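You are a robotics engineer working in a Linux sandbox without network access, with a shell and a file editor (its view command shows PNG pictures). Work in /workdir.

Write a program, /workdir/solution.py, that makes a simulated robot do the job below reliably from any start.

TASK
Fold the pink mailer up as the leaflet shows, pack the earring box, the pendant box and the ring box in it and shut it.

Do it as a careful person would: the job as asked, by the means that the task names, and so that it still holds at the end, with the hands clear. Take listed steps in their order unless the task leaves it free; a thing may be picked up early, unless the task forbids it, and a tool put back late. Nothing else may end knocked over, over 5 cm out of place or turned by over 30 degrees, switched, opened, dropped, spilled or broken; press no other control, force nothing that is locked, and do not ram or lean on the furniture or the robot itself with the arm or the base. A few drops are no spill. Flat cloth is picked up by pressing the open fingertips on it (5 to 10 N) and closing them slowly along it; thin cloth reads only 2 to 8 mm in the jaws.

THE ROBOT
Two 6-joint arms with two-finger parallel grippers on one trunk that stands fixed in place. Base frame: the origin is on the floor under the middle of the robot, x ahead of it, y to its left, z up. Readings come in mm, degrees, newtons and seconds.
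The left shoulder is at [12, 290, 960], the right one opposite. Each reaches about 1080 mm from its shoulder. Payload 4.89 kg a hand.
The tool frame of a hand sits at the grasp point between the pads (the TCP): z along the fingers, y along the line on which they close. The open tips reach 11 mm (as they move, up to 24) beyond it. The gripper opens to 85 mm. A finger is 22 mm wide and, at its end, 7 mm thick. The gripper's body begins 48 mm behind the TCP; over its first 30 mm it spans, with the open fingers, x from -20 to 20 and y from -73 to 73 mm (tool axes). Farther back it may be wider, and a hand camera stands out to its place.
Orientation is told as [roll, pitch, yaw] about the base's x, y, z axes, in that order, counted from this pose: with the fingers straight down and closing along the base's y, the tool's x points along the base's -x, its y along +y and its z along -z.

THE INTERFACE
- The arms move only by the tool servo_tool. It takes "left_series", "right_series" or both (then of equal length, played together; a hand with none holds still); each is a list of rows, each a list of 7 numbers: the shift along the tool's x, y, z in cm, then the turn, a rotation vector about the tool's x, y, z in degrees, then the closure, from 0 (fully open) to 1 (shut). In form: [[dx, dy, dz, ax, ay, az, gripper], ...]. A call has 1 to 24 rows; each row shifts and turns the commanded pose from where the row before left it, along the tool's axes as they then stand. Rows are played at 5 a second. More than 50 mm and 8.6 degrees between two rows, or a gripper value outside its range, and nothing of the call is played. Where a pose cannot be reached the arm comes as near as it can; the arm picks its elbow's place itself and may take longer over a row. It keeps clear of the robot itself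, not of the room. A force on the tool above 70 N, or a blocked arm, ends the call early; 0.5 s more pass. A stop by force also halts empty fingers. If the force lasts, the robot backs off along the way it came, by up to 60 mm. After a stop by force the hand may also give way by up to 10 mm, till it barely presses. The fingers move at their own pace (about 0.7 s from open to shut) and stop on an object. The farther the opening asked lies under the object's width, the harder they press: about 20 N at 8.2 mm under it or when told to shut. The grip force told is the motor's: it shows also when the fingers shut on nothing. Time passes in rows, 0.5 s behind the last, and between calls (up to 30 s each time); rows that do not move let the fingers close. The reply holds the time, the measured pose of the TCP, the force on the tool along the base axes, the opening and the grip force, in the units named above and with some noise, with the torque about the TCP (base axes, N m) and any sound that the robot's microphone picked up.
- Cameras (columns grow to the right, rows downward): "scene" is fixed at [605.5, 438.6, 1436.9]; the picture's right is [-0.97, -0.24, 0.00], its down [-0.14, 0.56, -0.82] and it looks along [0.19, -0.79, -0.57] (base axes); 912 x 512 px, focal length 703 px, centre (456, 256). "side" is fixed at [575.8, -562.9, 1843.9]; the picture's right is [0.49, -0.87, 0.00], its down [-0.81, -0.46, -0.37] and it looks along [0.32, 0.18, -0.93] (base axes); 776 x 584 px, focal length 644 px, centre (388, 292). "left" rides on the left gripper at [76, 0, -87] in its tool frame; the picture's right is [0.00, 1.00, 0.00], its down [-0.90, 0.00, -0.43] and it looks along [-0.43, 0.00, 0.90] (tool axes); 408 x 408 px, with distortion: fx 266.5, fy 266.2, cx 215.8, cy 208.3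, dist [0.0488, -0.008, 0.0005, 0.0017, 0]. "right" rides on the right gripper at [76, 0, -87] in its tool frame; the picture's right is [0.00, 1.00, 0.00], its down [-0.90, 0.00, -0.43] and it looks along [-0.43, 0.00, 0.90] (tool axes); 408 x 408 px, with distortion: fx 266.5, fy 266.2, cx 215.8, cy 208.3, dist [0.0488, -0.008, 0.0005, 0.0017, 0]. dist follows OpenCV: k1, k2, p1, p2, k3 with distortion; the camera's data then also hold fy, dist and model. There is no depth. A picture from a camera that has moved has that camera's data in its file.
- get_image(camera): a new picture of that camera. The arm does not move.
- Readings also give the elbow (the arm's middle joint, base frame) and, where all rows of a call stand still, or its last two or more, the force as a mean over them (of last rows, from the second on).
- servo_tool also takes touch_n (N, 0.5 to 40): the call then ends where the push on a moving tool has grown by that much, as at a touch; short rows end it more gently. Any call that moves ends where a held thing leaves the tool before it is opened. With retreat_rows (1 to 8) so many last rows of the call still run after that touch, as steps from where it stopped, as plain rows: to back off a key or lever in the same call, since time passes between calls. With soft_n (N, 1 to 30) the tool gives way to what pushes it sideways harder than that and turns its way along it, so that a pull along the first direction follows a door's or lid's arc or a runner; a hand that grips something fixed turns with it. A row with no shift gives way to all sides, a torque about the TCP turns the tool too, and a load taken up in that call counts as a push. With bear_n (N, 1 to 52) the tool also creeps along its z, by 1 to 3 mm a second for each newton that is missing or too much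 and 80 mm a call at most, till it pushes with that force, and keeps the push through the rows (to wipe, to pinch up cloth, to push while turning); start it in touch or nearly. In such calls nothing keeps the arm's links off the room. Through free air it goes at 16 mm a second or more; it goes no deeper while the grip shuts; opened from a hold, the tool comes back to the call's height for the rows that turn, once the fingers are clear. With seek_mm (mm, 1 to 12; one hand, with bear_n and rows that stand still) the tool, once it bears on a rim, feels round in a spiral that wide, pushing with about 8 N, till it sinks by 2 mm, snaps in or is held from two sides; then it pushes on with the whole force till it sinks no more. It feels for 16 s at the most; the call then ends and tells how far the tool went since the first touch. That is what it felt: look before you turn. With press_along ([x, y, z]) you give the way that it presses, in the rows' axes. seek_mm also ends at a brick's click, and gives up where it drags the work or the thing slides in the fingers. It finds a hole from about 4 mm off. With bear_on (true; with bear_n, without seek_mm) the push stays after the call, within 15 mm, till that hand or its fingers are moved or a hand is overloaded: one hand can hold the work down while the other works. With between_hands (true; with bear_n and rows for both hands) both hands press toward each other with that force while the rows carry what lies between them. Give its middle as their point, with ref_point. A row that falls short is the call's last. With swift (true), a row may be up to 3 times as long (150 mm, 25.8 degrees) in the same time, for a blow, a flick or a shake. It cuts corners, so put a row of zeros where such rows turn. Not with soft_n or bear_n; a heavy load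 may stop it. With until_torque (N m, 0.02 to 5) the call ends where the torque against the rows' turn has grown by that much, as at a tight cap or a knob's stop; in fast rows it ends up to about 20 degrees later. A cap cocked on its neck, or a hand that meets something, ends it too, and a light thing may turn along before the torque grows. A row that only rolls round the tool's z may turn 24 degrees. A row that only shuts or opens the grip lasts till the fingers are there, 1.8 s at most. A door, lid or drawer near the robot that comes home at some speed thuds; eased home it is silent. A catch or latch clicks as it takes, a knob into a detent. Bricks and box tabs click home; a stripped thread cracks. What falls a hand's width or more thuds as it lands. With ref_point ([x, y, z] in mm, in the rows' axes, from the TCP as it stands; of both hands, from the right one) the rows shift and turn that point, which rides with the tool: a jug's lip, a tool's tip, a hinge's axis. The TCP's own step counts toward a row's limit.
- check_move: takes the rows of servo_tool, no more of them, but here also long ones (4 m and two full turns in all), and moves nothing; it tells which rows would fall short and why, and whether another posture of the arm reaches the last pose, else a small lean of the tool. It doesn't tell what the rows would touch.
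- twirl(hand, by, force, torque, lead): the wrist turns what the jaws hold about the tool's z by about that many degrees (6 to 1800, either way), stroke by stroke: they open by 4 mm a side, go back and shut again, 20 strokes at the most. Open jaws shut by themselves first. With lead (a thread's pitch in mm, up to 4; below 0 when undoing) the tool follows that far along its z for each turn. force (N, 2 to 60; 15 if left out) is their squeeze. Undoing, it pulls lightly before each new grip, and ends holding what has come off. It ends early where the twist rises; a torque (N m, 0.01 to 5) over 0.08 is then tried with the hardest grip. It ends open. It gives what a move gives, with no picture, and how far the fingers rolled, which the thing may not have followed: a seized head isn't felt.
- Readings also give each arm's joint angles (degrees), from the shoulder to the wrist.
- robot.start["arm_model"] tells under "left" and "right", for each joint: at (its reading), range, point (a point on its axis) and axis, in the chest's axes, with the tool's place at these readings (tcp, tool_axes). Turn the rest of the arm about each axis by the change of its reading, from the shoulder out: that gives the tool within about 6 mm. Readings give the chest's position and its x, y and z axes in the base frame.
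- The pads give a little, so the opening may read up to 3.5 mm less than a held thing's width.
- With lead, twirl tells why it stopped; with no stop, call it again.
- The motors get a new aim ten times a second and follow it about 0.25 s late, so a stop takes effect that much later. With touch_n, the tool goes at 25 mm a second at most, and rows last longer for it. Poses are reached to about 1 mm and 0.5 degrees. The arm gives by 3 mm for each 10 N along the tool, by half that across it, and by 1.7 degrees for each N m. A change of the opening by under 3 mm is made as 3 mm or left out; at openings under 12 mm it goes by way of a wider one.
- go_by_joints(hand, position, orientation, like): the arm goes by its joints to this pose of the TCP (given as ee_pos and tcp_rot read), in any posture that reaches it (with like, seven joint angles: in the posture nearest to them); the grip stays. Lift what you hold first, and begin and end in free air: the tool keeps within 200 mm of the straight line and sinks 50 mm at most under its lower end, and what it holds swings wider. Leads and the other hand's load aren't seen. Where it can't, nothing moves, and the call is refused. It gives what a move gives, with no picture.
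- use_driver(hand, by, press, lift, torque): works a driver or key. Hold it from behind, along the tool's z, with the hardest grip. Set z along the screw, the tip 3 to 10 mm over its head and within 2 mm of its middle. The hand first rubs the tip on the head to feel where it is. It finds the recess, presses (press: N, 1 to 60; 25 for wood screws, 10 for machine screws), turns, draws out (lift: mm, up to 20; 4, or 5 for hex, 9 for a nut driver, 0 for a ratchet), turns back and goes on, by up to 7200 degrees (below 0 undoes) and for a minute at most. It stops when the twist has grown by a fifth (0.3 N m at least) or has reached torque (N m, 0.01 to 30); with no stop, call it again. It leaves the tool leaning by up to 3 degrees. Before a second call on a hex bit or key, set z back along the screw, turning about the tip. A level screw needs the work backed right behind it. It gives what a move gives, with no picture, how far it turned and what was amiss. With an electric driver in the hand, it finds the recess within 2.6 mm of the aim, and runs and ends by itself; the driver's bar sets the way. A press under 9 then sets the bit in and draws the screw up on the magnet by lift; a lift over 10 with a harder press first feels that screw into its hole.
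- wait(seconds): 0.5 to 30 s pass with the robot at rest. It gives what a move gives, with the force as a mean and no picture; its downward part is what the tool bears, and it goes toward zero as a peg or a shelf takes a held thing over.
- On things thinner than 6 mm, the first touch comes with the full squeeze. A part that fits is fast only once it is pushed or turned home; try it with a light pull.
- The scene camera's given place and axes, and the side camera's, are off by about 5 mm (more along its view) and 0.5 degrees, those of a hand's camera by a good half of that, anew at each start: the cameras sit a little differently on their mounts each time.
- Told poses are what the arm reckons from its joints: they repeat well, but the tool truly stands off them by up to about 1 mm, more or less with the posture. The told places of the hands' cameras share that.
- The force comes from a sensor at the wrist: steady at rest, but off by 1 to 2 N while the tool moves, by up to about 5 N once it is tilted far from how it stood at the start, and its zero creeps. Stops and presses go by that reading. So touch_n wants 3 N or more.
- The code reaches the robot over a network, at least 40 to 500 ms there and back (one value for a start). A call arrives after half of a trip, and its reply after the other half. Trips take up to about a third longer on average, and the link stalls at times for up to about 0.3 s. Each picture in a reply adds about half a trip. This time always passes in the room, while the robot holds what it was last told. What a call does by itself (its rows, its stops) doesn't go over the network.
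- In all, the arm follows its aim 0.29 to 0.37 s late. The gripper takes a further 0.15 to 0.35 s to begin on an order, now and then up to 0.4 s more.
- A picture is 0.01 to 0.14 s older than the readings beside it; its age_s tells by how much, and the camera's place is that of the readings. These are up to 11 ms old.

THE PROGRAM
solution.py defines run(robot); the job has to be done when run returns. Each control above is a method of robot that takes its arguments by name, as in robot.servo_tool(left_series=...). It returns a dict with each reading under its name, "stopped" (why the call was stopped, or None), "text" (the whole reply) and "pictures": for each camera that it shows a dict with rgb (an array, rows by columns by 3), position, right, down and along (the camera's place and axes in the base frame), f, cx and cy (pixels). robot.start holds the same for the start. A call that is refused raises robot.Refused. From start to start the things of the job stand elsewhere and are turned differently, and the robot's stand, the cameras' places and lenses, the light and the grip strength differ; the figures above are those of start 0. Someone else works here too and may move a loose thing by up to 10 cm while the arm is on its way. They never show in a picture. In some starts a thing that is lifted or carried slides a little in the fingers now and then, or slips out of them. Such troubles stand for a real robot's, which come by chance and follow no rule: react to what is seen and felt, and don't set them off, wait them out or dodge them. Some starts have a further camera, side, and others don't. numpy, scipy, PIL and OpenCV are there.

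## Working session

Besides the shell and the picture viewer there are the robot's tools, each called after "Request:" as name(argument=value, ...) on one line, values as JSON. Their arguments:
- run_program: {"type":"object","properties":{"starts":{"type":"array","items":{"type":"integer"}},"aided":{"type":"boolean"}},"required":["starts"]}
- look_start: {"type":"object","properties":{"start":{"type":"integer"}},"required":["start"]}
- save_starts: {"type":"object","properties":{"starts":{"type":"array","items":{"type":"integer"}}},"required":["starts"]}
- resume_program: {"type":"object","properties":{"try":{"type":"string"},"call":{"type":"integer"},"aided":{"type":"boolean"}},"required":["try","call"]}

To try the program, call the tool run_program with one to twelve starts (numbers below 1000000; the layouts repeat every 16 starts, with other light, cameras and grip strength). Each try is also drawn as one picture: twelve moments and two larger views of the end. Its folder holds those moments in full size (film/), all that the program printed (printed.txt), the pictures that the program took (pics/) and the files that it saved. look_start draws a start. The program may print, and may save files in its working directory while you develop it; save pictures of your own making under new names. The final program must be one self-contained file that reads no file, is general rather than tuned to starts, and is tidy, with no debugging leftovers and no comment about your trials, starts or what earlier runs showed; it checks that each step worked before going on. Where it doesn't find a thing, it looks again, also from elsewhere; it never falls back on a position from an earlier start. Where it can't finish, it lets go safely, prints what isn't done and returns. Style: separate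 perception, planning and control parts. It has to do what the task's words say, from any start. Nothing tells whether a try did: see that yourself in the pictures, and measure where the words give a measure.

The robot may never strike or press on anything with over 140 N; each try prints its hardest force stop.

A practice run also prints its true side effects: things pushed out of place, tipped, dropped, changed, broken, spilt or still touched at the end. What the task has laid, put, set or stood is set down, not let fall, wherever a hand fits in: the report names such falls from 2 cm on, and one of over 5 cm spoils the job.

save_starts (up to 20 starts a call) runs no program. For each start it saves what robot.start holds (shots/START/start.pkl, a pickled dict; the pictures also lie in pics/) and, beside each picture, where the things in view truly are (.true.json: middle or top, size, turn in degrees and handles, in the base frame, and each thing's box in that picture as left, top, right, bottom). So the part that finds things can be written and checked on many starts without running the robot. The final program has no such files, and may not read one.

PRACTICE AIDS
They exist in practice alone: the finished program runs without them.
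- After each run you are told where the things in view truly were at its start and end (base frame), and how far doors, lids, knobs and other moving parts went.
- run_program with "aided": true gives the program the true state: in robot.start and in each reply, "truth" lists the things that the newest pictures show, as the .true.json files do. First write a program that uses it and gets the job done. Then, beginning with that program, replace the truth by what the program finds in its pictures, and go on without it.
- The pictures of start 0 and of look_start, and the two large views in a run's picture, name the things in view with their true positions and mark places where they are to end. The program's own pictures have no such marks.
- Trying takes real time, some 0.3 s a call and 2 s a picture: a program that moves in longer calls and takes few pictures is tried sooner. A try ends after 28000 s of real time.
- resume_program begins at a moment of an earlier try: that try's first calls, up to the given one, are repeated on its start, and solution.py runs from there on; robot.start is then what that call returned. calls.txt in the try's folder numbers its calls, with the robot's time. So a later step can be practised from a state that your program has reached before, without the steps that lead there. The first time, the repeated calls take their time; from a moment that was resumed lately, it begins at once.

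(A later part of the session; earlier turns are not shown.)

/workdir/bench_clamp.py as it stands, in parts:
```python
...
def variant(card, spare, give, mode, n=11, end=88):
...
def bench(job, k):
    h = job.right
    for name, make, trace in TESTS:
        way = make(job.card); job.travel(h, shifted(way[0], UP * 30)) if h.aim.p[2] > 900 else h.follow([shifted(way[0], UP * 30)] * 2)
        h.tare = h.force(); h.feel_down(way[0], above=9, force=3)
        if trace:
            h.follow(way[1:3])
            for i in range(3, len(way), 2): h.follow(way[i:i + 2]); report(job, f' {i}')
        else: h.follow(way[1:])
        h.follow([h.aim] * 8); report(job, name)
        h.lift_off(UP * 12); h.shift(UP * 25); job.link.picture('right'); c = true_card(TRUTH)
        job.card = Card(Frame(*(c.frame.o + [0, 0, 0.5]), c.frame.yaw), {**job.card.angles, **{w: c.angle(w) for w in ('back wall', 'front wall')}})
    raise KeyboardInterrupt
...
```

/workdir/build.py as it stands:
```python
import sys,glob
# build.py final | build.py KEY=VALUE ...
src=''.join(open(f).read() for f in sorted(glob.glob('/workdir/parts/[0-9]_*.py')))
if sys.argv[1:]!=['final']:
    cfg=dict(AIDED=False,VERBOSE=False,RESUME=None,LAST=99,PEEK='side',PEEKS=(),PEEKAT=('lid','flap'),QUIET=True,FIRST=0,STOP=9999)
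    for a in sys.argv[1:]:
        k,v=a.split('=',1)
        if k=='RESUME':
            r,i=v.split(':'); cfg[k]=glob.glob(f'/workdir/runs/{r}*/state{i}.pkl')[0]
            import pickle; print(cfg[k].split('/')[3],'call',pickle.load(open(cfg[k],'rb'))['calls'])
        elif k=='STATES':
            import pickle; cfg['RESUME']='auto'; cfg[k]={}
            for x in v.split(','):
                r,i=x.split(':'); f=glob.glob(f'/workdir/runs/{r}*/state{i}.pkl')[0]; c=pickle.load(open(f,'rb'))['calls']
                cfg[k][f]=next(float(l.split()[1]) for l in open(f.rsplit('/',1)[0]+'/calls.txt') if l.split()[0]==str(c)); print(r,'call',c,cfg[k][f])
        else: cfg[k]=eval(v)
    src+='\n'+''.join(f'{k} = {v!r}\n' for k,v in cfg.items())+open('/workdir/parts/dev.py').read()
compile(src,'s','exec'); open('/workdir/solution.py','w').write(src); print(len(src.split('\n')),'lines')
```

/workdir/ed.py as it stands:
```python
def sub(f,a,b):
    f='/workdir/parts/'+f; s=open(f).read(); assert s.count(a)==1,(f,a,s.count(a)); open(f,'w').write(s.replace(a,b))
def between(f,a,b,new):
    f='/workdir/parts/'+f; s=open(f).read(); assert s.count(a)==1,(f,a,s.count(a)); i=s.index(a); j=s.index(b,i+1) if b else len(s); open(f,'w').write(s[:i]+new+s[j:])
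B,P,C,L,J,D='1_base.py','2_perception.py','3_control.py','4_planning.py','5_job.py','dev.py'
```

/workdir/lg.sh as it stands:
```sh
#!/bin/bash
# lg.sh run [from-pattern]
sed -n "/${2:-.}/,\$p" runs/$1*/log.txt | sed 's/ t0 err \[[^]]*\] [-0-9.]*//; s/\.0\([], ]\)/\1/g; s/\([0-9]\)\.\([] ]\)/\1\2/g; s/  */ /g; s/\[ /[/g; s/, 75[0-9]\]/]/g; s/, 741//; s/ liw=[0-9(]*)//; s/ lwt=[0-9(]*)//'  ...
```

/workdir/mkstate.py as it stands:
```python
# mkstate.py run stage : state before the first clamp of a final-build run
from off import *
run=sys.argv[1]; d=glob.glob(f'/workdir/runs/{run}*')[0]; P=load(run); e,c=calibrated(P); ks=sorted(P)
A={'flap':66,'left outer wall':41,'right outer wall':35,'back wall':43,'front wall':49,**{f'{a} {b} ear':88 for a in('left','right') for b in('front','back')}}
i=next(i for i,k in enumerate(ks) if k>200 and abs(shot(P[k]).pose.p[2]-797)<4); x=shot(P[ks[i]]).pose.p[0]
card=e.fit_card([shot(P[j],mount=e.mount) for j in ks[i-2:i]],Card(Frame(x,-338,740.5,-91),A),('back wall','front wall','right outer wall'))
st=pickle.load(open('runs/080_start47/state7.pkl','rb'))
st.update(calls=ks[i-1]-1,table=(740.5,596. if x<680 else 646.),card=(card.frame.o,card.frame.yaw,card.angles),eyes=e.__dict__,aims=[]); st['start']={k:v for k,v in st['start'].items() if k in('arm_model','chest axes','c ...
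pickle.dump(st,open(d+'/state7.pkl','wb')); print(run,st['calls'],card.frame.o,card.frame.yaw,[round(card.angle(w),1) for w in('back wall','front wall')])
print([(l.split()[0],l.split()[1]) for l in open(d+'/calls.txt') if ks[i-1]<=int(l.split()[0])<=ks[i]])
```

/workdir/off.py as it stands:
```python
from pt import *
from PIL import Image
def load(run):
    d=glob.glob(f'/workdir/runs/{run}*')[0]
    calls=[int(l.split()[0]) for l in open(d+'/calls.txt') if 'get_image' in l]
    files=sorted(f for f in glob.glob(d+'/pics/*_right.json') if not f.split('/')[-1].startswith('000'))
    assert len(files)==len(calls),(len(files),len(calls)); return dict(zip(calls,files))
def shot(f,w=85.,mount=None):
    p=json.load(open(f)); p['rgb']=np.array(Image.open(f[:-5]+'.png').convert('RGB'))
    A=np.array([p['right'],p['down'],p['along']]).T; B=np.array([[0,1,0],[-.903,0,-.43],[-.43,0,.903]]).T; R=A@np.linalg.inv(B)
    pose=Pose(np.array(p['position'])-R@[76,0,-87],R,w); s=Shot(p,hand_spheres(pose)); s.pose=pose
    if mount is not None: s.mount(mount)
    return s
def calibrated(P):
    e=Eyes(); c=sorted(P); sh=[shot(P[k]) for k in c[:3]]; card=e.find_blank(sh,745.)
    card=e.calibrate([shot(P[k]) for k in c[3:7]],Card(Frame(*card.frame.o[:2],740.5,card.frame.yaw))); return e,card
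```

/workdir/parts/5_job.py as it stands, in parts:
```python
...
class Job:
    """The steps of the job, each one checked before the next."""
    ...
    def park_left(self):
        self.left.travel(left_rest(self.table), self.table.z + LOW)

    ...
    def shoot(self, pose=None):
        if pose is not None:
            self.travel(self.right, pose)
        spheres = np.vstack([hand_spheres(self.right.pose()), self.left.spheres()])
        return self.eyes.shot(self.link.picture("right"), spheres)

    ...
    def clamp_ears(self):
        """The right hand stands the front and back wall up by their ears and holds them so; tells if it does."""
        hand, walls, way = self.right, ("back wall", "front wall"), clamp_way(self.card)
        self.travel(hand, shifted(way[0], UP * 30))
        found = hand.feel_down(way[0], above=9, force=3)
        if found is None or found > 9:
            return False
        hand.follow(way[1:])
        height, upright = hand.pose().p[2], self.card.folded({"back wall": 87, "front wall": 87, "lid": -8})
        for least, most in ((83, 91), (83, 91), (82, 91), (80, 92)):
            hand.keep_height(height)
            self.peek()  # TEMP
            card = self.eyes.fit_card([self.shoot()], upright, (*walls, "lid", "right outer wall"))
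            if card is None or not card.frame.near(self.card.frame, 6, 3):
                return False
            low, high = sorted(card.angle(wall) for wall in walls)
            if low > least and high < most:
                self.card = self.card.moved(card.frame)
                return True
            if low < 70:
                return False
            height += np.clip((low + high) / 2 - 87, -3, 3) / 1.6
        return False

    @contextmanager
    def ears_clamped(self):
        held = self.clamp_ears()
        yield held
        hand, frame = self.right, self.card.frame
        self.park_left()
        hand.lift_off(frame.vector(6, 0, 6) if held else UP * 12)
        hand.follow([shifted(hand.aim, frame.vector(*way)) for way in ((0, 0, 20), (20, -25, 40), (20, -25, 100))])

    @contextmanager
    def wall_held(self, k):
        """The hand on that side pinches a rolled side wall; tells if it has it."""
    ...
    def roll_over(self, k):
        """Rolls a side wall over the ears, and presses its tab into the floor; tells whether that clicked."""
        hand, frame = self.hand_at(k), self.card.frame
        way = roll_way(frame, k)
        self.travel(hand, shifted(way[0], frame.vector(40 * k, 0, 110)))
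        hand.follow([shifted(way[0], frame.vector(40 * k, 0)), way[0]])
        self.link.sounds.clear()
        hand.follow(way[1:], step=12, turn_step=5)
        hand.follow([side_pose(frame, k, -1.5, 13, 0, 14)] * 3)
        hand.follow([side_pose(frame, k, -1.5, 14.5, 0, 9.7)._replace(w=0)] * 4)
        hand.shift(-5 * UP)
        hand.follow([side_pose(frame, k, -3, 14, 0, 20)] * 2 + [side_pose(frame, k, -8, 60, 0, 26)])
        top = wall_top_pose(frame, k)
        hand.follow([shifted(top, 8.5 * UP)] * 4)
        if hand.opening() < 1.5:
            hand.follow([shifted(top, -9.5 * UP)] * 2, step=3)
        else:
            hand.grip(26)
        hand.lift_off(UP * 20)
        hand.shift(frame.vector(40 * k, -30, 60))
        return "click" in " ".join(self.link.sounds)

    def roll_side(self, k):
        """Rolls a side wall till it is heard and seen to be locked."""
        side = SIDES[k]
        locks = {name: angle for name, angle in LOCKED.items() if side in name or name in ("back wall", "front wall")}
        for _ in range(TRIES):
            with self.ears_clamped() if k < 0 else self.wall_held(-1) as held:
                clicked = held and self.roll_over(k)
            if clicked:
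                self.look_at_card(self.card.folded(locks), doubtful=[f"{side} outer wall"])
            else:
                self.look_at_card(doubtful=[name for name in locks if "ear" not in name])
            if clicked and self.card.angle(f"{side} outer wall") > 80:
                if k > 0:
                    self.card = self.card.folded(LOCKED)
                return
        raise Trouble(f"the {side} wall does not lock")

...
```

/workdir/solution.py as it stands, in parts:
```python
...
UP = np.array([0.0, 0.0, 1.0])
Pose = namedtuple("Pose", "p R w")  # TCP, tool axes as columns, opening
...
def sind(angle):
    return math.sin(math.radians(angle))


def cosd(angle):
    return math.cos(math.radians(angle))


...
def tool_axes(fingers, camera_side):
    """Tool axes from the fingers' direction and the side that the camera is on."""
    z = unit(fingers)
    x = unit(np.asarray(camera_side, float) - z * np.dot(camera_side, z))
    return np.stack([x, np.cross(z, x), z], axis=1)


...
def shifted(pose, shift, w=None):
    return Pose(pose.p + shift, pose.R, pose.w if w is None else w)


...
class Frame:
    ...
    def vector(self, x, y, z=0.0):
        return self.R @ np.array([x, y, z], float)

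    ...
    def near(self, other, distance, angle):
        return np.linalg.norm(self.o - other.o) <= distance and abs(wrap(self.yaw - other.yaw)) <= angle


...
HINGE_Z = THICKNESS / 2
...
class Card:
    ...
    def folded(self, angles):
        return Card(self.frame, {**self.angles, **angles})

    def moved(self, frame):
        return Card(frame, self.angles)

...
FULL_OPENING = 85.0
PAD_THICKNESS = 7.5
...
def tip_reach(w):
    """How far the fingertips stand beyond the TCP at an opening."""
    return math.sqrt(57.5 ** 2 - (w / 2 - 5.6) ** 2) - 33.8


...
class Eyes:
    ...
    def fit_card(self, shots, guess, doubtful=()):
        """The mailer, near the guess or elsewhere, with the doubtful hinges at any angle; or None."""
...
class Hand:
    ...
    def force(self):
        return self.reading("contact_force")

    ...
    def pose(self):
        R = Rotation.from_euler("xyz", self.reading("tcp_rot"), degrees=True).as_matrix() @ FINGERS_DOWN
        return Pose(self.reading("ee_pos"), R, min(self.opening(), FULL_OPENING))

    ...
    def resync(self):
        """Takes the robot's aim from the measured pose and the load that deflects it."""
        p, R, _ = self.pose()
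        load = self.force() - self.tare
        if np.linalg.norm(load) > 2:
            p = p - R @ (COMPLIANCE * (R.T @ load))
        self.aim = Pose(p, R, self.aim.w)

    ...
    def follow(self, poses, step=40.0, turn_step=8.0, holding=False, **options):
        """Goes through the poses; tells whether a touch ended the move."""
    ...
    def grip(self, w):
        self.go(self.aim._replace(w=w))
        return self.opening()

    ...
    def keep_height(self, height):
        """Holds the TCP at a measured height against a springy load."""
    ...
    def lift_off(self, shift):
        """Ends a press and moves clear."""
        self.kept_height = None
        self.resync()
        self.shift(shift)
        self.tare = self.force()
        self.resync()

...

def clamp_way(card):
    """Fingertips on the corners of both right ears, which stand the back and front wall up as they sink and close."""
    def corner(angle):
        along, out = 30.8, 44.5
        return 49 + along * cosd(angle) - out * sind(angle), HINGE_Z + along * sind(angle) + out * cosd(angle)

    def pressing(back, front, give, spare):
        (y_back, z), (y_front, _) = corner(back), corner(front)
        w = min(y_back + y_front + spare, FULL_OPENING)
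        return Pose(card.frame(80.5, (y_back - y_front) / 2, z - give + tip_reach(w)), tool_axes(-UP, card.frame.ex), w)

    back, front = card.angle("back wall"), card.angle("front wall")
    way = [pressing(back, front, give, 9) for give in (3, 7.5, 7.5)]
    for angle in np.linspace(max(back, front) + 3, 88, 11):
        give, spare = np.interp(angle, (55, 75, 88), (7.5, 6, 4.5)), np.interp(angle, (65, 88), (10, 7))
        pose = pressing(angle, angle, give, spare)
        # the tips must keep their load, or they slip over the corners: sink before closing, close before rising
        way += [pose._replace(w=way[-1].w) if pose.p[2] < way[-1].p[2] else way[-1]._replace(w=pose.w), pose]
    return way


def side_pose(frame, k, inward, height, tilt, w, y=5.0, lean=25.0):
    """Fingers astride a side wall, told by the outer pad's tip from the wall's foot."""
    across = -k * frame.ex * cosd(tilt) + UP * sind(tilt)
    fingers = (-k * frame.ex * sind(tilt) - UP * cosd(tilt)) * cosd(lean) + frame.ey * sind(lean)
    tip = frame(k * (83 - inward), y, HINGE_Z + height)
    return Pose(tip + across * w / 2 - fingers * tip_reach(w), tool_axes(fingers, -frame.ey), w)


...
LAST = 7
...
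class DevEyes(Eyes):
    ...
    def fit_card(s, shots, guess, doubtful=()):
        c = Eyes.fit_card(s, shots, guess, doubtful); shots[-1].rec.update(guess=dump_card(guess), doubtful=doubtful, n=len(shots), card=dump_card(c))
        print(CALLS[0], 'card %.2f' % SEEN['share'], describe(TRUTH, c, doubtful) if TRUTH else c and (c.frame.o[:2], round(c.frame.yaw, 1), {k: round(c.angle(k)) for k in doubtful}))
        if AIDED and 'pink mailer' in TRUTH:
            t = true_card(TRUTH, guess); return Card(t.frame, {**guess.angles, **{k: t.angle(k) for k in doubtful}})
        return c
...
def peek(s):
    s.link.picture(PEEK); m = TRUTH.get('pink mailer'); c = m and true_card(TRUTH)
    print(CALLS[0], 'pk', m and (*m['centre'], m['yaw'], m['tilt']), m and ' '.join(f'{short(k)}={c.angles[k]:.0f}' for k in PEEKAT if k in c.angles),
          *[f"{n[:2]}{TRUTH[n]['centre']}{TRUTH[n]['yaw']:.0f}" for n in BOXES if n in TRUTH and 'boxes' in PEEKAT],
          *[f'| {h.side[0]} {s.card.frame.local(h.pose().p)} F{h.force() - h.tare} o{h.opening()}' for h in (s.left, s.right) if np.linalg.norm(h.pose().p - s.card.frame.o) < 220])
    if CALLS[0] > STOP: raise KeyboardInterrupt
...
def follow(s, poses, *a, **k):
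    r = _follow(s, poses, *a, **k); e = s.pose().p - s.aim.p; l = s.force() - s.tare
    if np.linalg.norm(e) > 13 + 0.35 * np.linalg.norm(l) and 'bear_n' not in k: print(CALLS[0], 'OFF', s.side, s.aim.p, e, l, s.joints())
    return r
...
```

```bash
cd /workdir; ./lg.sh 093 . 220 | head -44
```

```text
== 7 rolling the left wall over call 219 
 3 55/56 e89/88 w77 gap70 p[81.7 0.1 63.9] F[-0.5 -0.2 6.3]
 5 55/56 e89/88 w73 gap70 p[81.9 0.2 65.4] F[-0.4 0.8 7.5]
 7 61/62 e89/88 w64 gap60 p[81.9 0.5 66.6] F[-0.9 1.2 7.1]
 9 65/65 e89/88 w57 gap54 p[81.9 0.2 67.1] F[-0.4 1.3 7.5]
 11 66/67 e89/88 w52 gap53 p[81.7 0.2 67.5] F[-0.2 1 8.3]
 13 69/70 e89/88 w45 gap48 p[81.7 0.2 67.9] F[0.4 0.8 8.3]
 15 72/73 e89/88 w38 gap48 p[81.7 0.2 67.5] F[-0 -0.3 7.5]
 17 76/76 e89/88 w33 gap44 p[81.5 0.1 66.4] F[0.9 1.2 8.1]
 19 80/80 e89/88 w27 gap37 p[81.8 0.1 65.2] F[0.2 0.4 7.3]
 21 82/82 e89/88 w22 gap31 p[81.8 -0.3 63.9] F[0.2 1.5 7.2]
 23 84/83 e89/88 w17 gap23 p[81.9 -0 62.8] F[0.5 1.9 7.9]
new-sink 84/83 e89/88 w17 gap23 p[81.9 -0 62.7] F[0.2 1.8 8 ]
 248 r [700.3 -419.7 810.6] F [0.8 0 -1.4] o 16.8 row 1 held thing left the tool 
new-close 83/82 e90/89 w17 gap23 p[80.1 -0.3 62.7] F[1 1 11.1]
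 258 r [700.5 -418 809.5] F [1.3 -0.2 -0.3] o 16.8 row 1 held thing left the tool 
new-both 82/83 e90/89 w17 gap23 p[80.1 -0 62.6] F[-0.8 0.2 9.2]
wide-close 82/81 e90/90 w24 gap34 p[80.3 -0 64.4] F[-1 0.2 9.6]
 277 r [698.7 -417.8 810.2] F [0.1 -0.6 -0.1] o 24 row 1 held thing left the tool 
narrow-close 83/82 e90/90 w12 gap17 p[80.2 0.5 61.9] F[0.8 -0.7 9.4]
 3 56/56 e90/90 w77 gap71 p[80.8 -0 63.8] F[0 1.3 6.9]
 5 60/60 e90/90 w72 gap64 p[80.8 -0.4 64.6] F[0.3 1.4 7.3]
 7 64/64 e90/90 w63 gap58 p[80.6 0.6 65.9] F[0 1.3 7.6]
 9 67/67 e90/90 w58 gap53 p[80.9 0.2 66.2] F[-0.8 0.8 8.4]
 11 71/70 e90/90 w51 gap46 p[80.7 0.1 66.2] F[1.2 0.8 8.2]
 13 73/73 e90/90 w45 gap43 p[80.9 -0.5 66.2] F[-1.1 0.2 8.4]
 15 77/77 e90/90 w38 gap36 p[80.7 0.1 65.3] F[0.7 0.5 9.8]
 17 81/80 e90/90 w33 gap32 p[80.9 0.6 63.9] F[0.5 0.7 10.1]
 19 83/83 e89/90 w28 gap30 p[81.2 0.2 62.7] F[1 0.3 9.2]
 21 85/84 e89/90 w22 gap27 p[81.8 0.2 61.6] F[1.2 -0.2 11.3]
 23 87/86 e89/90 w18 gap20 p[81.8 0.4 60 ] F[1.1 0.5 12.4]
base 87/86 e89/90 w18 gap20 p[81.7 0.5 60 ] F[1 0.3 12.4]
 318 r [695.3 -418.4 805.9] F [1.1 -0.9 -0.6] o 16.8 row 1 held thing left the tool 
```

```bash
cd /workdir; cat > bc.sh <<'E'
python3 build.py "$1" LAST=7; cat bench_clamp.py >> solution.py; cat >> solution.py
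E
sed -i 's/h.lift_off(UP \* 12); h.shift(UP \* 25)/h.lift_off(UP * 12); h.shift(UP * 25); h.follow([h.aim._replace(w=85)] * 2)/' bench_clamp.py
bash bc.sh RESUME=090_start119:7 <<'E'
A = ('sink8', lambda c: variant(c, (10, 9, 7), (5.5, 5.5, 9.5), 'sink'), False)
B = ('close8', lambda c: variant(c, (10, 9, 7), (5.5, 5.5, 9.5), 'close'), False)
C = ('base', clamp_way, False)
def late(c, mode, sp=(10, 9, 7), d=4.5):
    w = variant(c, sp, (5.5, 5.5, 5.5), mode); return w + [shifted(w[-1], -UP * d * i / 3) for i in (1, 2, 3)]
D = ('late', lambda c: late(c, 'sink'), False)
E = ('late-close', lambda c: late(c, 'close'), False)
F = ('late-wide', lambda c: late(c, 'sink', (10, 11, 11), 6), False)
TESTS = [D, C, A, B, E, F, C, D]
E
```

```text
090_start119 call 219
1977 lines
```

Request:
resume_program(try="090_start119", call=219, aided=true)

```text
start 119: the program ran to its end; ended at 932 s after 88 calls; force stops 0; side effects: none; picture: runs/094_start119/film.png
truly, at the start (base frame, mm): pink mailer middle [828.0, -386.0, 741.0], turned -177.0 degrees; earring box middle [735.0, -179.0, 750.0], turned -172.0 degrees; pink mailer inside top [828.0, -390.0, 743.0], turned -177.0 degrees; pendant box middle [852.0, -209.0, 749.0], turned -119.0 degrees; ring box middle [939.0, -151.0, 752.0], turned -13.0 degrees; pink mailer right inner wall middle [667.0, -395.0, 741.0], turned to -0.0 degrees (shut 90.0, open 0.0); pink mailer right back ear middle [731.0, -463.0, 741.0], turned to 0.0 degrees (shut 90.0, open 0.0); pink mailer right wall top middle [693.0, -393.0, 741.0], turned to -0.0 degrees (shut 90.0, open 0.0); pink mailer right outer wall middle [720.0, -392.0, 741.0], turned to -0.0 degrees (shut 90.0, open 0.0); pink mailer right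 lid wing middle [746.0, -536.0, 741.0], turned to 0.0 degrees (shut 90.0, open 0.0); pink mailer right front ear middle [723.0, -320.0, 741.0], turned to -0.0 degrees (shut 90.0, open 0.0); pink mailer back wall middle [832.0, -459.0, 741.0], turned to -0.0 degrees (shut 90.0, open 0.0); pink mailer lid middle [835.0, -531.0, 741.0], turned to -0.0 degrees (shut 90.0, open 0.0); polish jar middle [755.0, -35.0, 760.0], turned -90.0 degrees; cleaner bottle middle [755.0, -92.0, 773.0], turned -90.0 degrees; pink mailer tuck flap middle [839.0, -598.0, 741.0], turned to -0.0 degrees (shut 90.0, open 0.0)
truly, at the end (base frame, mm): pink mailer middle [699.0, -338.0, 741.0], turned -90.0 degrees; earring box middle [785.0, -745.0, 750.0], turned -180.0 degrees; pink mailer inside top [703.0, -338.0, 743.0], turned -90.0 degrees; pendant box middle [698.0, -745.0, 749.0], turned -90.0 degrees; ring box middle [702.0, -660.0, 752.0], turned 0.0 degrees; pink mailer right front ear middle [651.0, -418.0, 772.0], turned to 88.9 degrees (shut 90.0, open 0.0); pink mailer right back ear middle [748.0, -419.0, 772.0], turned to 86.1 degrees (shut 90.0, open 0.0); pink mailer right outer wall middle [699.0, -443.0, 752.0], turned to 26.9 degrees (shut 90.0, open 0.0); pink mailer right wall top middle [698.0, -467.0, 765.0], turned to 0.8 degrees (shut 90.0, open 0.0); pink mailer right inner wall middle [698.0, -490.0, 778.0], turned to 0.9 degrees (shut 90.0, open 0.0); pink mailer right lid wing middle [815.0, -428.0, 810.0], turned to -1.1 degrees (shut 90.0, open 0.0); pink mailer front wall middle [635.0, -337.0, 760.0], turned to 49.9 degrees (shut 90.0, open 0.0); pink mailer back wall middle [765.0, -338.0, 759.0], turned to 45.9 degrees (shut 90.0, open 0.0); pink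 mailer lid middle [815.0, -339.0, 810.0], turned to -0.7 degrees (shut 90.0, open 0.0); pink mailer tuck flap middle [842.0, -339.0, 862.0], turned to 64.5 degrees (shut 90.0, open 0.0); pink mailer left front ear middle [652.0, -257.0, 772.0], turned to 90.1 degrees (shut 90.0, open 0.0)
truly, parts that move: pink mailer right inner wall turns from 90 (shut) to 0 (open) degrees: -0 at the start, -0 to 1.1 on the way, 0.9 at the end; pink mailer right back ear turns from 90 (shut) to 0 (open) degrees: 0 at the start, 0 to 89.1 on the way, 86.1 at the end; pink mailer right wall top turns from 90 (shut) to 0 (open) degrees: -0 at the start, -0 to 1.1 on the way, 0.8 at the end; pink mailer right outer wall turns from 90 (shut) to 0 (open) degrees: -0 at the start, -0 to 26.9 on the way, 26.9 at the end; pink mailer right lid wing turns from 90 (shut) to 0 (open) degrees: 0 at the start, -1.2 to 0.6 on the way, -1.1 at the end; pink mailer right front ear turns from 90 (shut) to 0 (open) degrees: -0 at the start, -0 to 88.9 on the way, 88.9 at the end; pink mailer back wall turns from 90 (shut) to 0 (open) degrees: -0 at the start, -0 to 88.3 on the way, 45.9 at the end; pink mailer lid turns from 90 (shut) to 0 (open) degrees: -0 at the start, -9.9 to 0.3 on the way, -0.7 at the end
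```

```bash
cd /workdir; ./lg.sh 094 . 220 | grep -v 'held thing'
```

```text
== 7 rolling the left wall over call 219 
late 86/85 e89/89 w17 gap21 p[81.7 0.5 61 ] F[0.7 0.5 13.3]
base 83/88 e88/88 w19 gap8 p[80.6 0.7 58.1] F[0 0 8.1]
sink8 87/88 e86/87 w17 gap22 p[81.1 0.4 60.5] F[1 -0.6 13 ]
close8 87/88 e86/86 w18 gap23 p[80.7 0.8 60.7] F[0.8 -1.2 15.5]
late-close 84/79 e86/87 w19 gap3 p[80.5 0.9 57.8] F[-0.6 1.5 8.9]
late-wide 88/89 e86/88 w22 gap24 p[80.5 1.1 60.2] F[0.8 0.2 16.4]
base 86/89 e86/88 w18 gap11 p[79.9 0.8 58 ] F[-0.2 -0.3 10.5]
late 86/88 e86/89 w18 gap18 p[80.2 0.9 59.8] F[-0.3 0.3 13 ]
```

```bash
cd /workdir; python3 mkstate.py 090_start114 | head -1; python3 mkstate.py 090_start113 | head -1
bash bc.sh STATES=090_start119:7,090_start114:7,090_start113:7,084_start103:7 <<'E'
A = ('sink8', lambda c: variant(c, (10, 9, 7), (5.5, 5.5, 9.5), 'sink'), False)
B = ('close8', lambda c: variant(c, (10, 9, 7), (5.5, 5.5, 9.5), 'close'), False)
C = ('sinkwide', lambda c: variant(c, (10, 13, 10), (5.5, 6, 10.5), 'sink'), False)
D = ('both8', lambda c: variant(c, (10, 11, 8), (5.5, 5.5, 9.5), 'both'), False)
TESTS = [A, C, B, D, A, C, B, D, A, C, B, D]
E
```

```text
090_start114 214 [ 653.26 -337.96  740.5 ] -90.46480868635444 [np.float64(40.8), np.float64(48.4)]
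090_start113 228 [ 652.3  -338.45  740.5 ] -91.5951930016414 [np.float64(42.8), np.float64(47.7)]
090_start119 call 219 591.2
090_start114 call 214 561.8
090_start113 call 228 541.2
084_start103 call 219 477.8
1978 lines
```

Request:
resume_program(try="090_start114", call=214, aided=true)

```text
start 114: the program ran to its end; ended at 1014 s after 130 calls; force stops 0; side effects: none; picture: runs/095_start114/film.png
truly, at the start (base frame, mm): pink mailer middle [711.0, -406.0, 741.0], turned -86.0 degrees; earring box middle [715.0, -109.0, 750.0], turned 173.0 degrees; pink mailer inside top [715.0, -406.0, 743.0], turned -86.0 degrees; pendant box middle [783.0, -200.0, 749.0], turned -167.0 degrees; ring box middle [917.0, -98.0, 752.0], turned 54.0 degrees; cleaner bottle middle [705.0, -42.0, 773.0], turned -90.0 degrees; polish jar middle [705.0, 15.0, 760.0], turned -90.0 degrees; wax stick middle [763.0, 15.0, 763.0], turned -90.0 degrees; ear back tin middle [767.0, -42.0, 760.0], turned -90.0 degrees; dusting brush middle [815.0, 15.0, 772.0], turned -90.0 degrees; pink mailer front wall middle [638.0, -412.0, 741.0], turned to 0.0 degrees (shut 90.0, open 0.0); pink mailer right front ear middle [647.0, -512.0, 741.0], turned to -0.0 degrees (shut 90.0, open 0.0); buffing block middle [843.0, -42.0, 758.0], turned -90.0 degrees; pink mailer left inner wall middle [698.0, -245.0, 741.0], turned to 0.0 degrees (shut 90.0, open 0.0); pink mailer left front ear middle [632.0, -311.0, 741.0], turned to -0.0 degrees (shut 90.0, open 0.0); pink mailer left wall top middle [700.0, -272.0, 741.0], turned to -0.0 degrees (shut 90.0, open 0.0)
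truly, at the end (base frame, mm): pink mailer middle [651.0, -337.0, 741.0], turned -91.0 degrees; earring box middle [737.0, -744.0, 750.0], turned 180.0 degrees; pink mailer inside top [655.0, -337.0, 743.0], turned -91.0 degrees; pendant box middle [653.0, -745.0, 749.0], turned -90.0 degrees; ring box middle [821.0, -745.0, 752.0], turned 90.0 degrees; pink mailer right front ear middle [602.0, -417.0, 772.0], turned to 87.7 degrees (shut 90.0, open 0.0); pink mailer right back ear middle [699.0, -418.0, 772.0], turned to 88.0 degrees (shut 90.0, open 0.0); pink mailer right outer wall middle [649.0, -442.0, 752.0], turned to 26.7 degrees (shut 90.0, open 0.0); pink mailer right wall top middle [648.0, -466.0, 765.0], turned to 0.8 degrees (shut 90.0, open 0.0); pink mailer right inner wall middle [648.0, -489.0, 777.0], turned to 0.8 degrees (shut 90.0, open 0.0); pink mailer right lid wing middle [766.0, -428.0, 809.0], turned to -0.9 degrees (shut 90.0, open 0.0); pink mailer front wall middle [587.0, -335.0, 760.0], turned to 51.4 degrees (shut 90.0, open 0.0); pink mailer back wall middle [717.0, -338.0, 759.0], turned to 45.2 degrees (shut 90.0, open 0.0); pink mailer lid middle [767.0, -339.0, 809.0], turned to -0.6 degrees (shut 90.0, open 0.0); pink mailer tuck flap middle [794.0, -340.0, 861.0], turned to 65.1 degrees (shut 90.0, open 0.0); pink mailer left front ear middle [606.0, -256.0, 772.0], turned to 89.7 degrees (shut 90.0, open 0.0)
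truly, parts that move: pink mailer front wall turns from 90 (shut) to 0 (open) degrees: 0 at the start, 0 to 92.9 on the way, 51.4 at the end; pink mailer right front ear turns from 90 (shut) to 0 (open) degrees: -0 at the start, -0 to 169.7 on the way, 87.7 at the end; pink mailer left inner wall turns from 90 (shut) to 0 (open) degrees: 0 at the start, -0.6 to 5.7 on the way, 1.1 at the end; pink mailer left front ear turns from 90 (shut) to 0 (open) degrees: -0 at the start, -0 to 170.1 on the way, 89.7 at the end; pink mailer left wall top turns from 90 (shut) to 0 (open) degrees: -0 at the start, -0.8 to 6.7 on the way, 0.9 at the end; pink mailer right outer wall turns from 90 (shut) to 0 (open) degrees: -0 at the start, -0.1 to 87.3 on the way, 26.7 at the end; pink mailer right wall top turns from 90 (shut) to 0 (open) degrees: -0 at the start, -0 to 6.6 on the way, 0.8 at the end; pink mailer right inner wall turns from 90 (shut) to 0 (open) degrees: 0 at the start, 0 to 5.6 on the way, 0.8 at the end
```

Request:
resume_program(try="090_start119", call=219, aided=true)

```text
start 119: the program ran to its end; ended at 1078 s after 129 calls; force stops 0; side effects: none; picture: runs/096_start119/film.png
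truly, at the start (base frame, mm): pink mailer middle [828.0, -386.0, 741.0], turned -177.0 degrees; earring box middle [735.0, -179.0, 750.0], turned -172.0 degrees; pink mailer inside top [828.0, -390.0, 743.0], turned -177.0 degrees; pendant box middle [852.0, -209.0, 749.0], turned -119.0 degrees; ring box middle [939.0, -151.0, 752.0], turned -13.0 degrees; pink mailer right inner wall middle [667.0, -395.0, 741.0], turned to -0.0 degrees (shut 90.0, open 0.0); pink mailer right back ear middle [731.0, -463.0, 741.0], turned to 0.0 degrees (shut 90.0, open 0.0); pink mailer right wall top middle [693.0, -393.0, 741.0], turned to -0.0 degrees (shut 90.0, open 0.0); pink mailer right outer wall middle [720.0, -392.0, 741.0], turned to -0.0 degrees (shut 90.0, open 0.0); pink mailer right lid wing middle [746.0, -536.0, 741.0], turned to 0.0 degrees (shut 90.0, open 0.0); pink mailer right front ear middle [723.0, -320.0, 741.0], turned to -0.0 degrees (shut 90.0, open 0.0); pink mailer back wall middle [832.0, -459.0, 741.0], turned to -0.0 degrees (shut 90.0, open 0.0); pink mailer lid middle [835.0, -531.0, 741.0], turned to -0.0 degrees (shut 90.0, open 0.0); polish jar middle [755.0, -35.0, 760.0], turned -90.0 degrees; cleaner bottle middle [755.0, -92.0, 773.0], turned -90.0 degrees; pink mailer tuck flap middle [839.0, -598.0, 741.0], turned to -0.0 degrees (shut 90.0, open 0.0)
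truly, at the end (base frame, mm): pink mailer middle [698.0, -337.0, 741.0], turned -91.0 degrees; earring box middle [785.0, -745.0, 750.0], turned -180.0 degrees; pink mailer inside top [702.0, -337.0, 743.0], turned -91.0 degrees; pendant box middle [698.0, -745.0, 749.0], turned -90.0 degrees; ring box middle [702.0, -660.0, 752.0], turned 0.0 degrees; pink mailer right back ear middle [747.0, -419.0, 772.0], turned to 87.9 degrees (shut 90.0, open 0.0); pink mailer right front ear middle [650.0, -418.0, 772.0], turned to 87.0 degrees (shut 90.0, open 0.0); pink mailer right wall top middle [696.0, -466.0, 765.0], turned to 0.7 degrees (shut 90.0, open 0.0); pink mailer right outer wall middle [697.0, -442.0, 753.0], turned to 27.1 degrees (shut 90.0, open 0.0); pink mailer right inner wall middle [696.0, -490.0, 778.0], turned to 0.8 degrees (shut 90.0, open 0.0); pink mailer right lid wing middle [813.0, -428.0, 810.0], turned to -1.0 degrees (shut 90.0, open 0.0); pink mailer front wall middle [635.0, -336.0, 760.0], turned to 51.5 degrees (shut 90.0, open 0.0); pink mailer back wall middle [764.0, -338.0, 759.0], turned to 46.2 degrees (shut 90.0, open 0.0); pink mailer lid middle [814.0, -339.0, 810.0], turned to -0.7 degrees (shut 90.0, open 0.0); pink mailer tuck flap middle [840.0, -340.0, 863.0], turned to 64.4 degrees (shut 90.0, open 0.0); pink mailer left front ear middle [653.0, -257.0, 772.0], turned to 90.0 degrees (shut 90.0, open 0.0)
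truly, parts that move: pink mailer right inner wall turns from 90 (shut) to 0 (open) degrees: -0 at the start, -0 to 1.1 on the way, 0.8 at the end; pink mailer right back ear turns from 90 (shut) to 0 (open) degrees: 0 at the start, 0 to 90 on the way, 87.9 at the end; pink mailer right wall top turns from 90 (shut) to 0 (open) degrees: -0 at the start, -0 to 1.1 on the way, 0.7 at the end; pink mailer right outer wall turns from 90 (shut) to 0 (open) degrees: -0 at the start, -0 to 27.1 on the way, 27.1 at the end; pink mailer right lid wing turns from 90 (shut) to 0 (open) degrees: 0 at the start, -1.2 to 0.6 on the way, -1 at the end; pink mailer right front ear turns from 90 (shut) to 0 (open) degrees: -0 at the start, -0 to 90.3 on the way, 87 at the end; pink mailer back wall turns from 90 (shut) to 0 (open) degrees: -0 at the start, -0 to 88.4 on the way, 46.2 at the end; pink mailer lid turns from 90 (shut) to 0 (open) degrees: -0 at the start, -8.6 to 0.3 on the way, -0.7 at the end
```

Request:
resume_program(try="084_start103", call=219, aided=true)

```text
start 103: the program ran to its end; ended at 899 s after 129 calls; force stops 0; side effects: none; picture: runs/097_start103/film.png
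truly, at the start (base frame, mm): pink mailer middle [828.0, -386.0, 741.0], turned -177.0 degrees; earring box middle [735.0, -179.0, 750.0], turned -172.0 degrees; pink mailer inside top [828.0, -390.0, 743.0], turned -177.0 degrees; pendant box middle [852.0, -209.0, 749.0], turned -119.0 degrees; ring box middle [939.0, -151.0, 752.0], turned -13.0 degrees; pink mailer right inner wall middle [667.0, -395.0, 741.0], turned to -0.0 degrees (shut 90.0, open 0.0); pink mailer right wall top middle [693.0, -393.0, 741.0], turned to -0.0 degrees (shut 90.0, open 0.0); pink mailer right back ear middle [731.0, -463.0, 741.0], turned to 0.0 degrees (shut 90.0, open 0.0); pink mailer right outer wall middle [720.0, -392.0, 741.0], turned to -0.0 degrees (shut 90.0, open 0.0); pink mailer right lid wing middle [746.0, -536.0, 741.0], turned to 0.0 degrees (shut 90.0, open 0.0); polish jar middle [755.0, -35.0, 760.0], turned -90.0 degrees; cleaner bottle middle [755.0, -92.0, 773.0], turned -90.0 degrees; pink mailer right front ear middle [723.0, -320.0, 741.0], turned to -0.0 degrees (shut 90.0, open 0.0); wax stick middle [813.0, -35.0, 763.0], turned -90.0 degrees; ear back tin middle [817.0, -92.0, 760.0], turned -90.0 degrees; pink mailer back wall middle [832.0, -459.0, 741.0], turned to -0.0 degrees (shut 90.0, open 0.0)
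truly, at the end (base frame, mm): pink mailer middle [699.0, -336.0, 741.0], turned -92.0 degrees; earring box middle [785.0, -744.0, 750.0], turned 180.0 degrees; pink mailer inside top [703.0, -336.0, 743.0], turned -92.0 degrees; pendant box middle [700.0, -744.0, 749.0], turned -90.0 degrees; ring box middle [701.0, -660.0, 752.0], turned 0.0 degrees; pink mailer right front ear middle [650.0, -416.0, 772.0], turned to 85.0 degrees (shut 90.0, open 0.0); pink mailer right wall top middle [695.0, -462.0, 770.0], turned to 0.8 degrees (shut 90.0, open 0.0); pink mailer right back ear middle [746.0, -419.0, 772.0], turned to 86.1 degrees (shut 90.0, open 0.0); pink mailer right outer wall middle [696.0, -439.0, 755.0], turned to 33.5 degrees (shut 90.0, open 0.0); pink mailer right inner wall middle [695.0, -484.0, 785.0], turned to 0.8 degrees (shut 90.0, open 0.0); pink mailer right lid wing middle [813.0, -428.0, 810.0], turned to -0.6 degrees (shut 90.0, open 0.0); pink mailer front wall middle [635.0, -334.0, 760.0], turned to 51.7 degrees (shut 90.0, open 0.0); pink mailer back wall middle [765.0, -338.0, 759.0], turned to 45.9 degrees (shut 90.0, open 0.0); pink mailer lid middle [815.0, -339.0, 810.0], turned to -0.6 degrees (shut 90.0, open 0.0); pink mailer tuck flap middle [841.0, -340.0, 863.0], turned to 64.0 degrees (shut 90.0, open 0.0); pink mailer left front ear middle [654.0, -254.0, 772.0], turned to 88.3 degrees (shut 90.0, open 0.0)
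truly, parts that move: pink mailer right inner wall turns from 90 (shut) to 0 (open) degrees: -0 at the start, -0 to 1.2 on the way, 0.8 at the end; pink mailer right wall top turns from 90 (shut) to 0 (open) degrees: -0 at the start, -0 to 1.1 on the way, 0.8 at the end; pink mailer right back ear turns from 90 (shut) to 0 (open) degrees: 0 at the start, 0 to 89.2 on the way, 86.1 at the end; pink mailer right outer wall turns from 90 (shut) to 0 (open) degrees: -0 at the start, -0 to 33.5 on the way, 33.5 at the end; pink mailer right lid wing turns from 90 (shut) to 0 (open) degrees: 0 at the start, -0.7 to 0.6 on the way, -0.6 at the end; pink mailer right front ear turns from 90 (shut) to 0 (open) degrees: -0 at the start, -0 to 88.9 on the way, 85 at the end; pink mailer back wall turns from 90 (shut) to 0 (open) degrees: -0 at the start, -0 to 88.6 on the way, 45.9 at the end; pink mailer tuck flap turns from 90 (shut) to 0 (open) degrees: 64.4 at the start, 64 to 64.4 on the way, 64 at the end
```

```bash
cd /workdir; for r in 095 096 097; do ./lg.sh $r . 220 | grep -v 'held thing' | sed 's/p\[[^ ]* /p[/; s/F\[[^ ]* [^ ]* /F[/'; done
```

```text
== 7 rolling the left wall over call 214 
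sink8 86/89 e89/89 w16 gap14 p[1.6 59.1] F[11.7]
sinkwide 88/88 e88/88 w20 gap23 p[-0.2 60.8] F[13.8]
close8 80/86 e88/87 w15 gap4 p[0 57.8] F[8.6]
both8 87/88 e86/86 w18 gap22 p[1 60.8] F[14.8]
sink8 88/88 e87/86 w17 gap21 p[0.9 60.8] F[15.2]
sinkwide 87/88 e89/87 w22 gap18 p[0.8 59.2] F[13.6]
close8 86/89 e88/86 w17 gap15 p[0.8 59 ] F[13.5]
both8 85/87 e89/86 w18 gap11 p[0.7 58.2] F[10.1]
sink8 88/88 e88/86 w16 gap21 p[1.1 60.6] F[16.5]
sinkwide 86/90 e87/85 w19 gap16 p[1.7 59.3] F[12.1]
close8 85/84 e88/86 w20 gap10 p[0.8 58.7] F[10 ]
both8 87/87 e88/88 w18 gap20 p[1.6 61 ] F[14.7]
== 7 rolling the left wall over call 219 
sink8 86/88 e88/88 w17 gap21 p[0.2 60.6] F[11.4]
sinkwide 86/88 e90/89 w21 gap20 p[1.5 60 ] F[13.3]
close8 86/87 e89/88 w17 gap22 p[-0 61.3] F[14.6]
both8 87/86 e89/89 w18 gap24 p[0.8 61.5] F[14.2]
sink8 87/87 e88/89 w17 gap23 p[0.7 61 ] F[12.8]
sinkwide 86/89 e88/90 w22 gap15 p[2.4 59.2] F[12.8]
close8 87/86 e90/90 w17 gap20 p[1 60] F[13.7]
both8 85/87 e89/90 w18 gap24 p[1 61.4] F[13.4]
sink8 88/90 e89/89 w17 gap23 p[0.8 60.1] F[13.4]
sinkwide 88/90 e88/88 w21 gap23 p[0.7 59.8] F[13.1]
close8 87/88 e88/88 w18 gap21 p[0.4 59.9] F[12.6]
both8 87/87 e88/87 w19 gap25 p[2.2 61.3] F[14.1]
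== 7 rolling the left wall over call 219 
sink8 87/88 e88/89 w17 gap18 p[1.3 60.3] F[12.8]
sinkwide 87/88 e88/88 w21 gap18 p[0.4 59.2] F[11.9]
close8 87/90 e89/88 w17 gap20 p[0.3 60.1] F[14.3]
both8 88/90 e87/87 w18 gap22 p[1.4 60.8] F[16.4]
sink8 89/91 e87/86 w18 gap20 p[0.2 59.2] F[14 ]
sinkwide 46/87 e87/85 w22 gap13 p[0.2 55.4] F[4.4]
close8 86/88 e86/85 w17 gap21 p[0.6 61.1] F[14.5]
both8 86/88 e85/85 w18 gap22 p[0.4 61.3] F[14.4]
sink8 88/90 e86/85 w18 gap17 p[1 59.4] F[13.9]
sinkwide 88/90 e87/86 w21 gap20 p[0.7 59.7] F[14.1]
close8 87/88 e86/86 w17 gap20 p[0.9 60.5] F[14.9]
both8 87/88 e86/85 w18 gap23 p[0.7 61 ] F[15.3]
```

```bash
cd /workdir; cat > t.py <<'E'
from ed import *
between(L,"def clamp_way(card):","def side_pose(",'''def clamp_way(card):
    """Fingertips on the slanting ends of both right ears stand the back and front wall up as they sink and close.

    A hard push folds the fingers inward and off the ears, so they bear lightly till the last degrees.
    """
    def slant(angle):
        along, out = np.array([30.8, 44.7]), np.array([44.5, 19.5])
        return 49 + along * cosd(angle) - out * sind(angle), HINGE_Z + along * sind(angle) + out * cosd(angle)

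    def pressing(back, front, give, spare):
        (ys, zs), front_ys = slant(back), slant(front)[0]
        w, middle = min(ys[0] + front_ys[0] + spare, FULL_OPENING), (ys[0] - front_ys[0]) / 2
        z = np.interp(middle + w / 2 + np.array([0, PAD_THICKNESS]), ys, zs).max()
        return Pose(card.frame(80.5, middle, z - give + tip_reach(w)), tool_axes(-UP, card.frame.ex), w)

    back, front = card.angle("back wall"), card.angle("front wall")
    way = [pressing(back, front, give, 9) for give in (0, 5.5, 5.5)]
    for angle in np.linspace(max(back, front) + 3, 88, 11):
        give, spare = np.interp(angle, (75, 88), (5.5, 9.5)), np.interp(angle, (55, 75, 88), (10, 11, 8))
        way += [pressing(angle, angle, give, spare)] * 2
    return way + way[-1:] * 4


''')
between(J,"        height, upright = hand.pose().p[2]","    @contextmanager\n    def wall_held",'''        upright = self.card.folded({"back wall": 87, "front wall": 87, "lid": -8})
        for _ in range(3):
            card = self.eyes.fit_card([self.shoot()], upright, (*walls, "lid", "right outer wall"))
            if card is None or not card.frame.near(self.card.frame, 6, 3):
                return False
            low, high = sorted(card.angle(wall) for wall in walls)
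            if low > 82.5 and high < 91.5:
                self.card = self.card.moved(card.frame)
                hand.keep_height(hand.pose().p[2])
                return True
            if low < 79:
                return False
            hand.follow([shifted(hand.aim, UP * (1.5 if low > 82.5 else -2.5))] * 4)
        return False

    def roll_left(self):
        """Rolls the left wall over while the right hand clamps the ears; tells whether it clicked."""
        hand = self.right
        clicked = self.clamp_ears() and self.roll_over(-1)
        self.park_left()
        frame = self.card.frame
        # leaning out a little, the right ears are out of their inner wall's way
        hand.lift_off(frame.vector(6, 0, 6) if clicked else UP * 12)
        hand.follow([shifted(hand.aim, frame.vector(*way)) for way in ((0, 0, 20), (20, -25, 40), (20, -25, 100))])
        return clicked

    def roll_right(self):
        """Rolls the right wall over while the left hand holds the left one; tells whether it clicked."""
        with self.wall_held(-1) as held:
            return held and self.roll_over(1)

''')
sub(J,'''            with self.ears_clamped() if k < 0 else self.wall_held(-1) as held:
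                clicked = held and self.roll_over(k)
''','''            clicked = self.roll_left() if k < 0 else self.roll_right()
''')
sub(J,'''        hand.follow(way[1:], step=12, turn_step=5)
        hand.follow([side_pose(frame, k, -1.5, 13, 0, 14)] * 3)
''','''        hand.follow(way[1:], step=12, turn_step=5)
        if np.linalg.norm(hand.force() - hand.tare) > 30:
            hand.resync()
            hand.grip(60)
            hand.lift_off(UP * 80)
            return False
        hand.follow([side_pose(frame, k, -1.5, 13, 0, 14)] * 3)
''')
E
python3 t.py; grep -n TEMP parts/*.py; sed -n '/def clamp_ears/,/def roll_right/p' parts/5_job.py | head -14
python3 build.py RESUME=090_start119:7 LAST=8 STOP=400 VERBOSE=False "PEEK='right'" "PEEKAT=('back wall','front wall','right back ear','right front ear','left back ear','left front ear','left outer wall','left wall top','left inner wall')" "PEEKS=(('Job','roll_over'),)"; cat >> solution.py <<'E'
_ce = Job.clamp_ears; ONCE = []
def ce(s):
    if ONCE: return _ce(s)
    ONCE.append(1); h = s.right; h.tare = np.zeros(3); h.aim = h.aim._replace(w=18.2); h.resync(); h.kept_height = h.pose().p[2]; s.peek(); return True
Job.clamp_ears = ce
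E
```

```text
    def clamp_ears(self):
        """The right hand stands the front and back wall up by their ears and holds them so; tells if it does."""
        hand, walls, way = self.right, ("back wall", "front wall"), clamp_way(self.card)
        self.travel(hand, shifted(way[0], UP * 30))
        found = hand.feel_down(way[0], above=9, force=3)
        if found is None or found > 9:
            return False
        hand.follow(way[1:])
        upright = self.card.folded({"back wall": 87, "front wall": 87, "lid": -8})
        for _ in range(3):
            card = self.eyes.fit_card([self.shoot()], upright, (*walls, "lid", "right outer wall"))
            if card is None or not card.frame.near(self.card.frame, 6, 3):
                return False
            low, high = sorted(card.angle(wall) for wall in walls)
090_start119 call 219
1989 lines
```

Request:
resume_program(try="090_start119", call=225, aided=true)

```text
start 119: the program ran to its end; ended at 1047 s after 169 calls; force stops 0; side effects: care cleaner tipped; mailer on the floor; care cleaner was pushed out of place; picture: runs/098_start119/film.png
truly, at the start (base frame, mm): pink mailer middle [828.0, -386.0, 741.0], turned -177.0 degrees; earring box middle [735.0, -179.0, 750.0], turned -172.0 degrees; pink mailer inside top [828.0, -390.0, 743.0], turned -177.0 degrees; pendant box middle [852.0, -209.0, 749.0], turned -119.0 degrees; ring box middle [939.0, -151.0, 752.0], turned -13.0 degrees; pink mailer right inner wall middle [667.0, -395.0, 741.0], turned to -0.0 degrees (shut 90.0, open 0.0); pink mailer right back ear middle [731.0, -463.0, 741.0], turned to 0.0 degrees (shut 90.0, open 0.0); pink mailer right wall top middle [693.0, -393.0, 741.0], turned to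 -0.0 degrees (shut 90.0, open 0.0); pink mailer right outer wall middle [720.0, -392.0, 741.0], turned to -0.0 degrees (shut 90.0, open 0.0); pink mailer right lid wing middle [746.0, -536.0, 741.0], turned to 0.0 degrees (shut 90.0, open 0.0); pink mailer right front ear middle [723.0, -320.0, 741.0], turned to -0.0 degrees (shut 90.0, open 0.0); pink mailer back wall middle [832.0, -459.0, 741.0], turned to -0.0 degrees (shut 90.0, open 0.0); pink mailer lid middle [835.0, -531.0, 741.0], turned to -0.0 degrees (shut 90.0, open 0.0); polish jar middle [755.0, -35.0, 760.0], turned -90.0 degrees; cleaner bottle middle [755.0, -92.0, 773.0], turned -90.0 degrees; pink mailer tuck flap middle [839.0, -598.0, 741.0], turned to -0.0 degrees (shut 90.0, open 0.0)
truly, at the end (base frame, mm): pink mailer middle [262.0, 442.0, 1.0], turned -16.0 degrees; earring box middle [785.0, -745.0, 750.0], turned -180.0 degrees; pink mailer inside top [263.0, 446.0, 3.0], turned -16.0 degrees; pendant box middle [698.0, -745.0, 749.0], turned -90.0 degrees; ring box middle [702.0, -660.0, 752.0], turned 0.0 degrees; polish jar middle [755.0, -35.0, 760.0], turned -90.0 degrees; yellow cloth middle [881.0, 128.0, 756.0], its own corners [[781.0, 159.0, 752.0], [801.0, 90.0, 752.0], [966.0, 114.0, 741.0], [954.0, 210.0, 741.0]], 29% lying open
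truly, parts that move: pink mailer right inner wall turns from 90 (shut) to 0 (open) degrees: -0 at the start, -0 to 1.1 on the way, 0.8 at the end; pink mailer right back ear turns from 90 (shut) to 0 (open) degrees: 0 at the start, 0 to 91 on the way, 70.9 at the end; pink mailer right wall top turns from 90 (shut) to 0 (open) degrees: -0 at the start, -0 to 1.1 on the way, 0.8 at the end; pink mailer right outer wall turns from 90 (shut) to 0 (open) degrees: -0 at the start, -0 to 27.6 on the way, 26.8 at the end; pink mailer right lid wing turns from 90 (shut) to 0 (open) degrees: 0 at the start, -0.8 to 0 on the way, -0.8 at the end; pink mailer right front ear turns from 90 (shut) to 0 (open) degrees: -0 at the start, -0 to 90.9 on the way, 71.2 at the end; pink mailer back wall turns from 90 (shut) to 0 (open) degrees: -0 at the start, -0 to 86.6 on the way, 62.9 at the end; pink mailer lid turns from 90 (shut) to 0 (open) degrees: -0 at the start, -6.7 to -0 on the way, -0.8 at the end
325 TROUBLE the left wall does not lock
386 TROUBLE the mailer is not to be seen
GAVE UP
```

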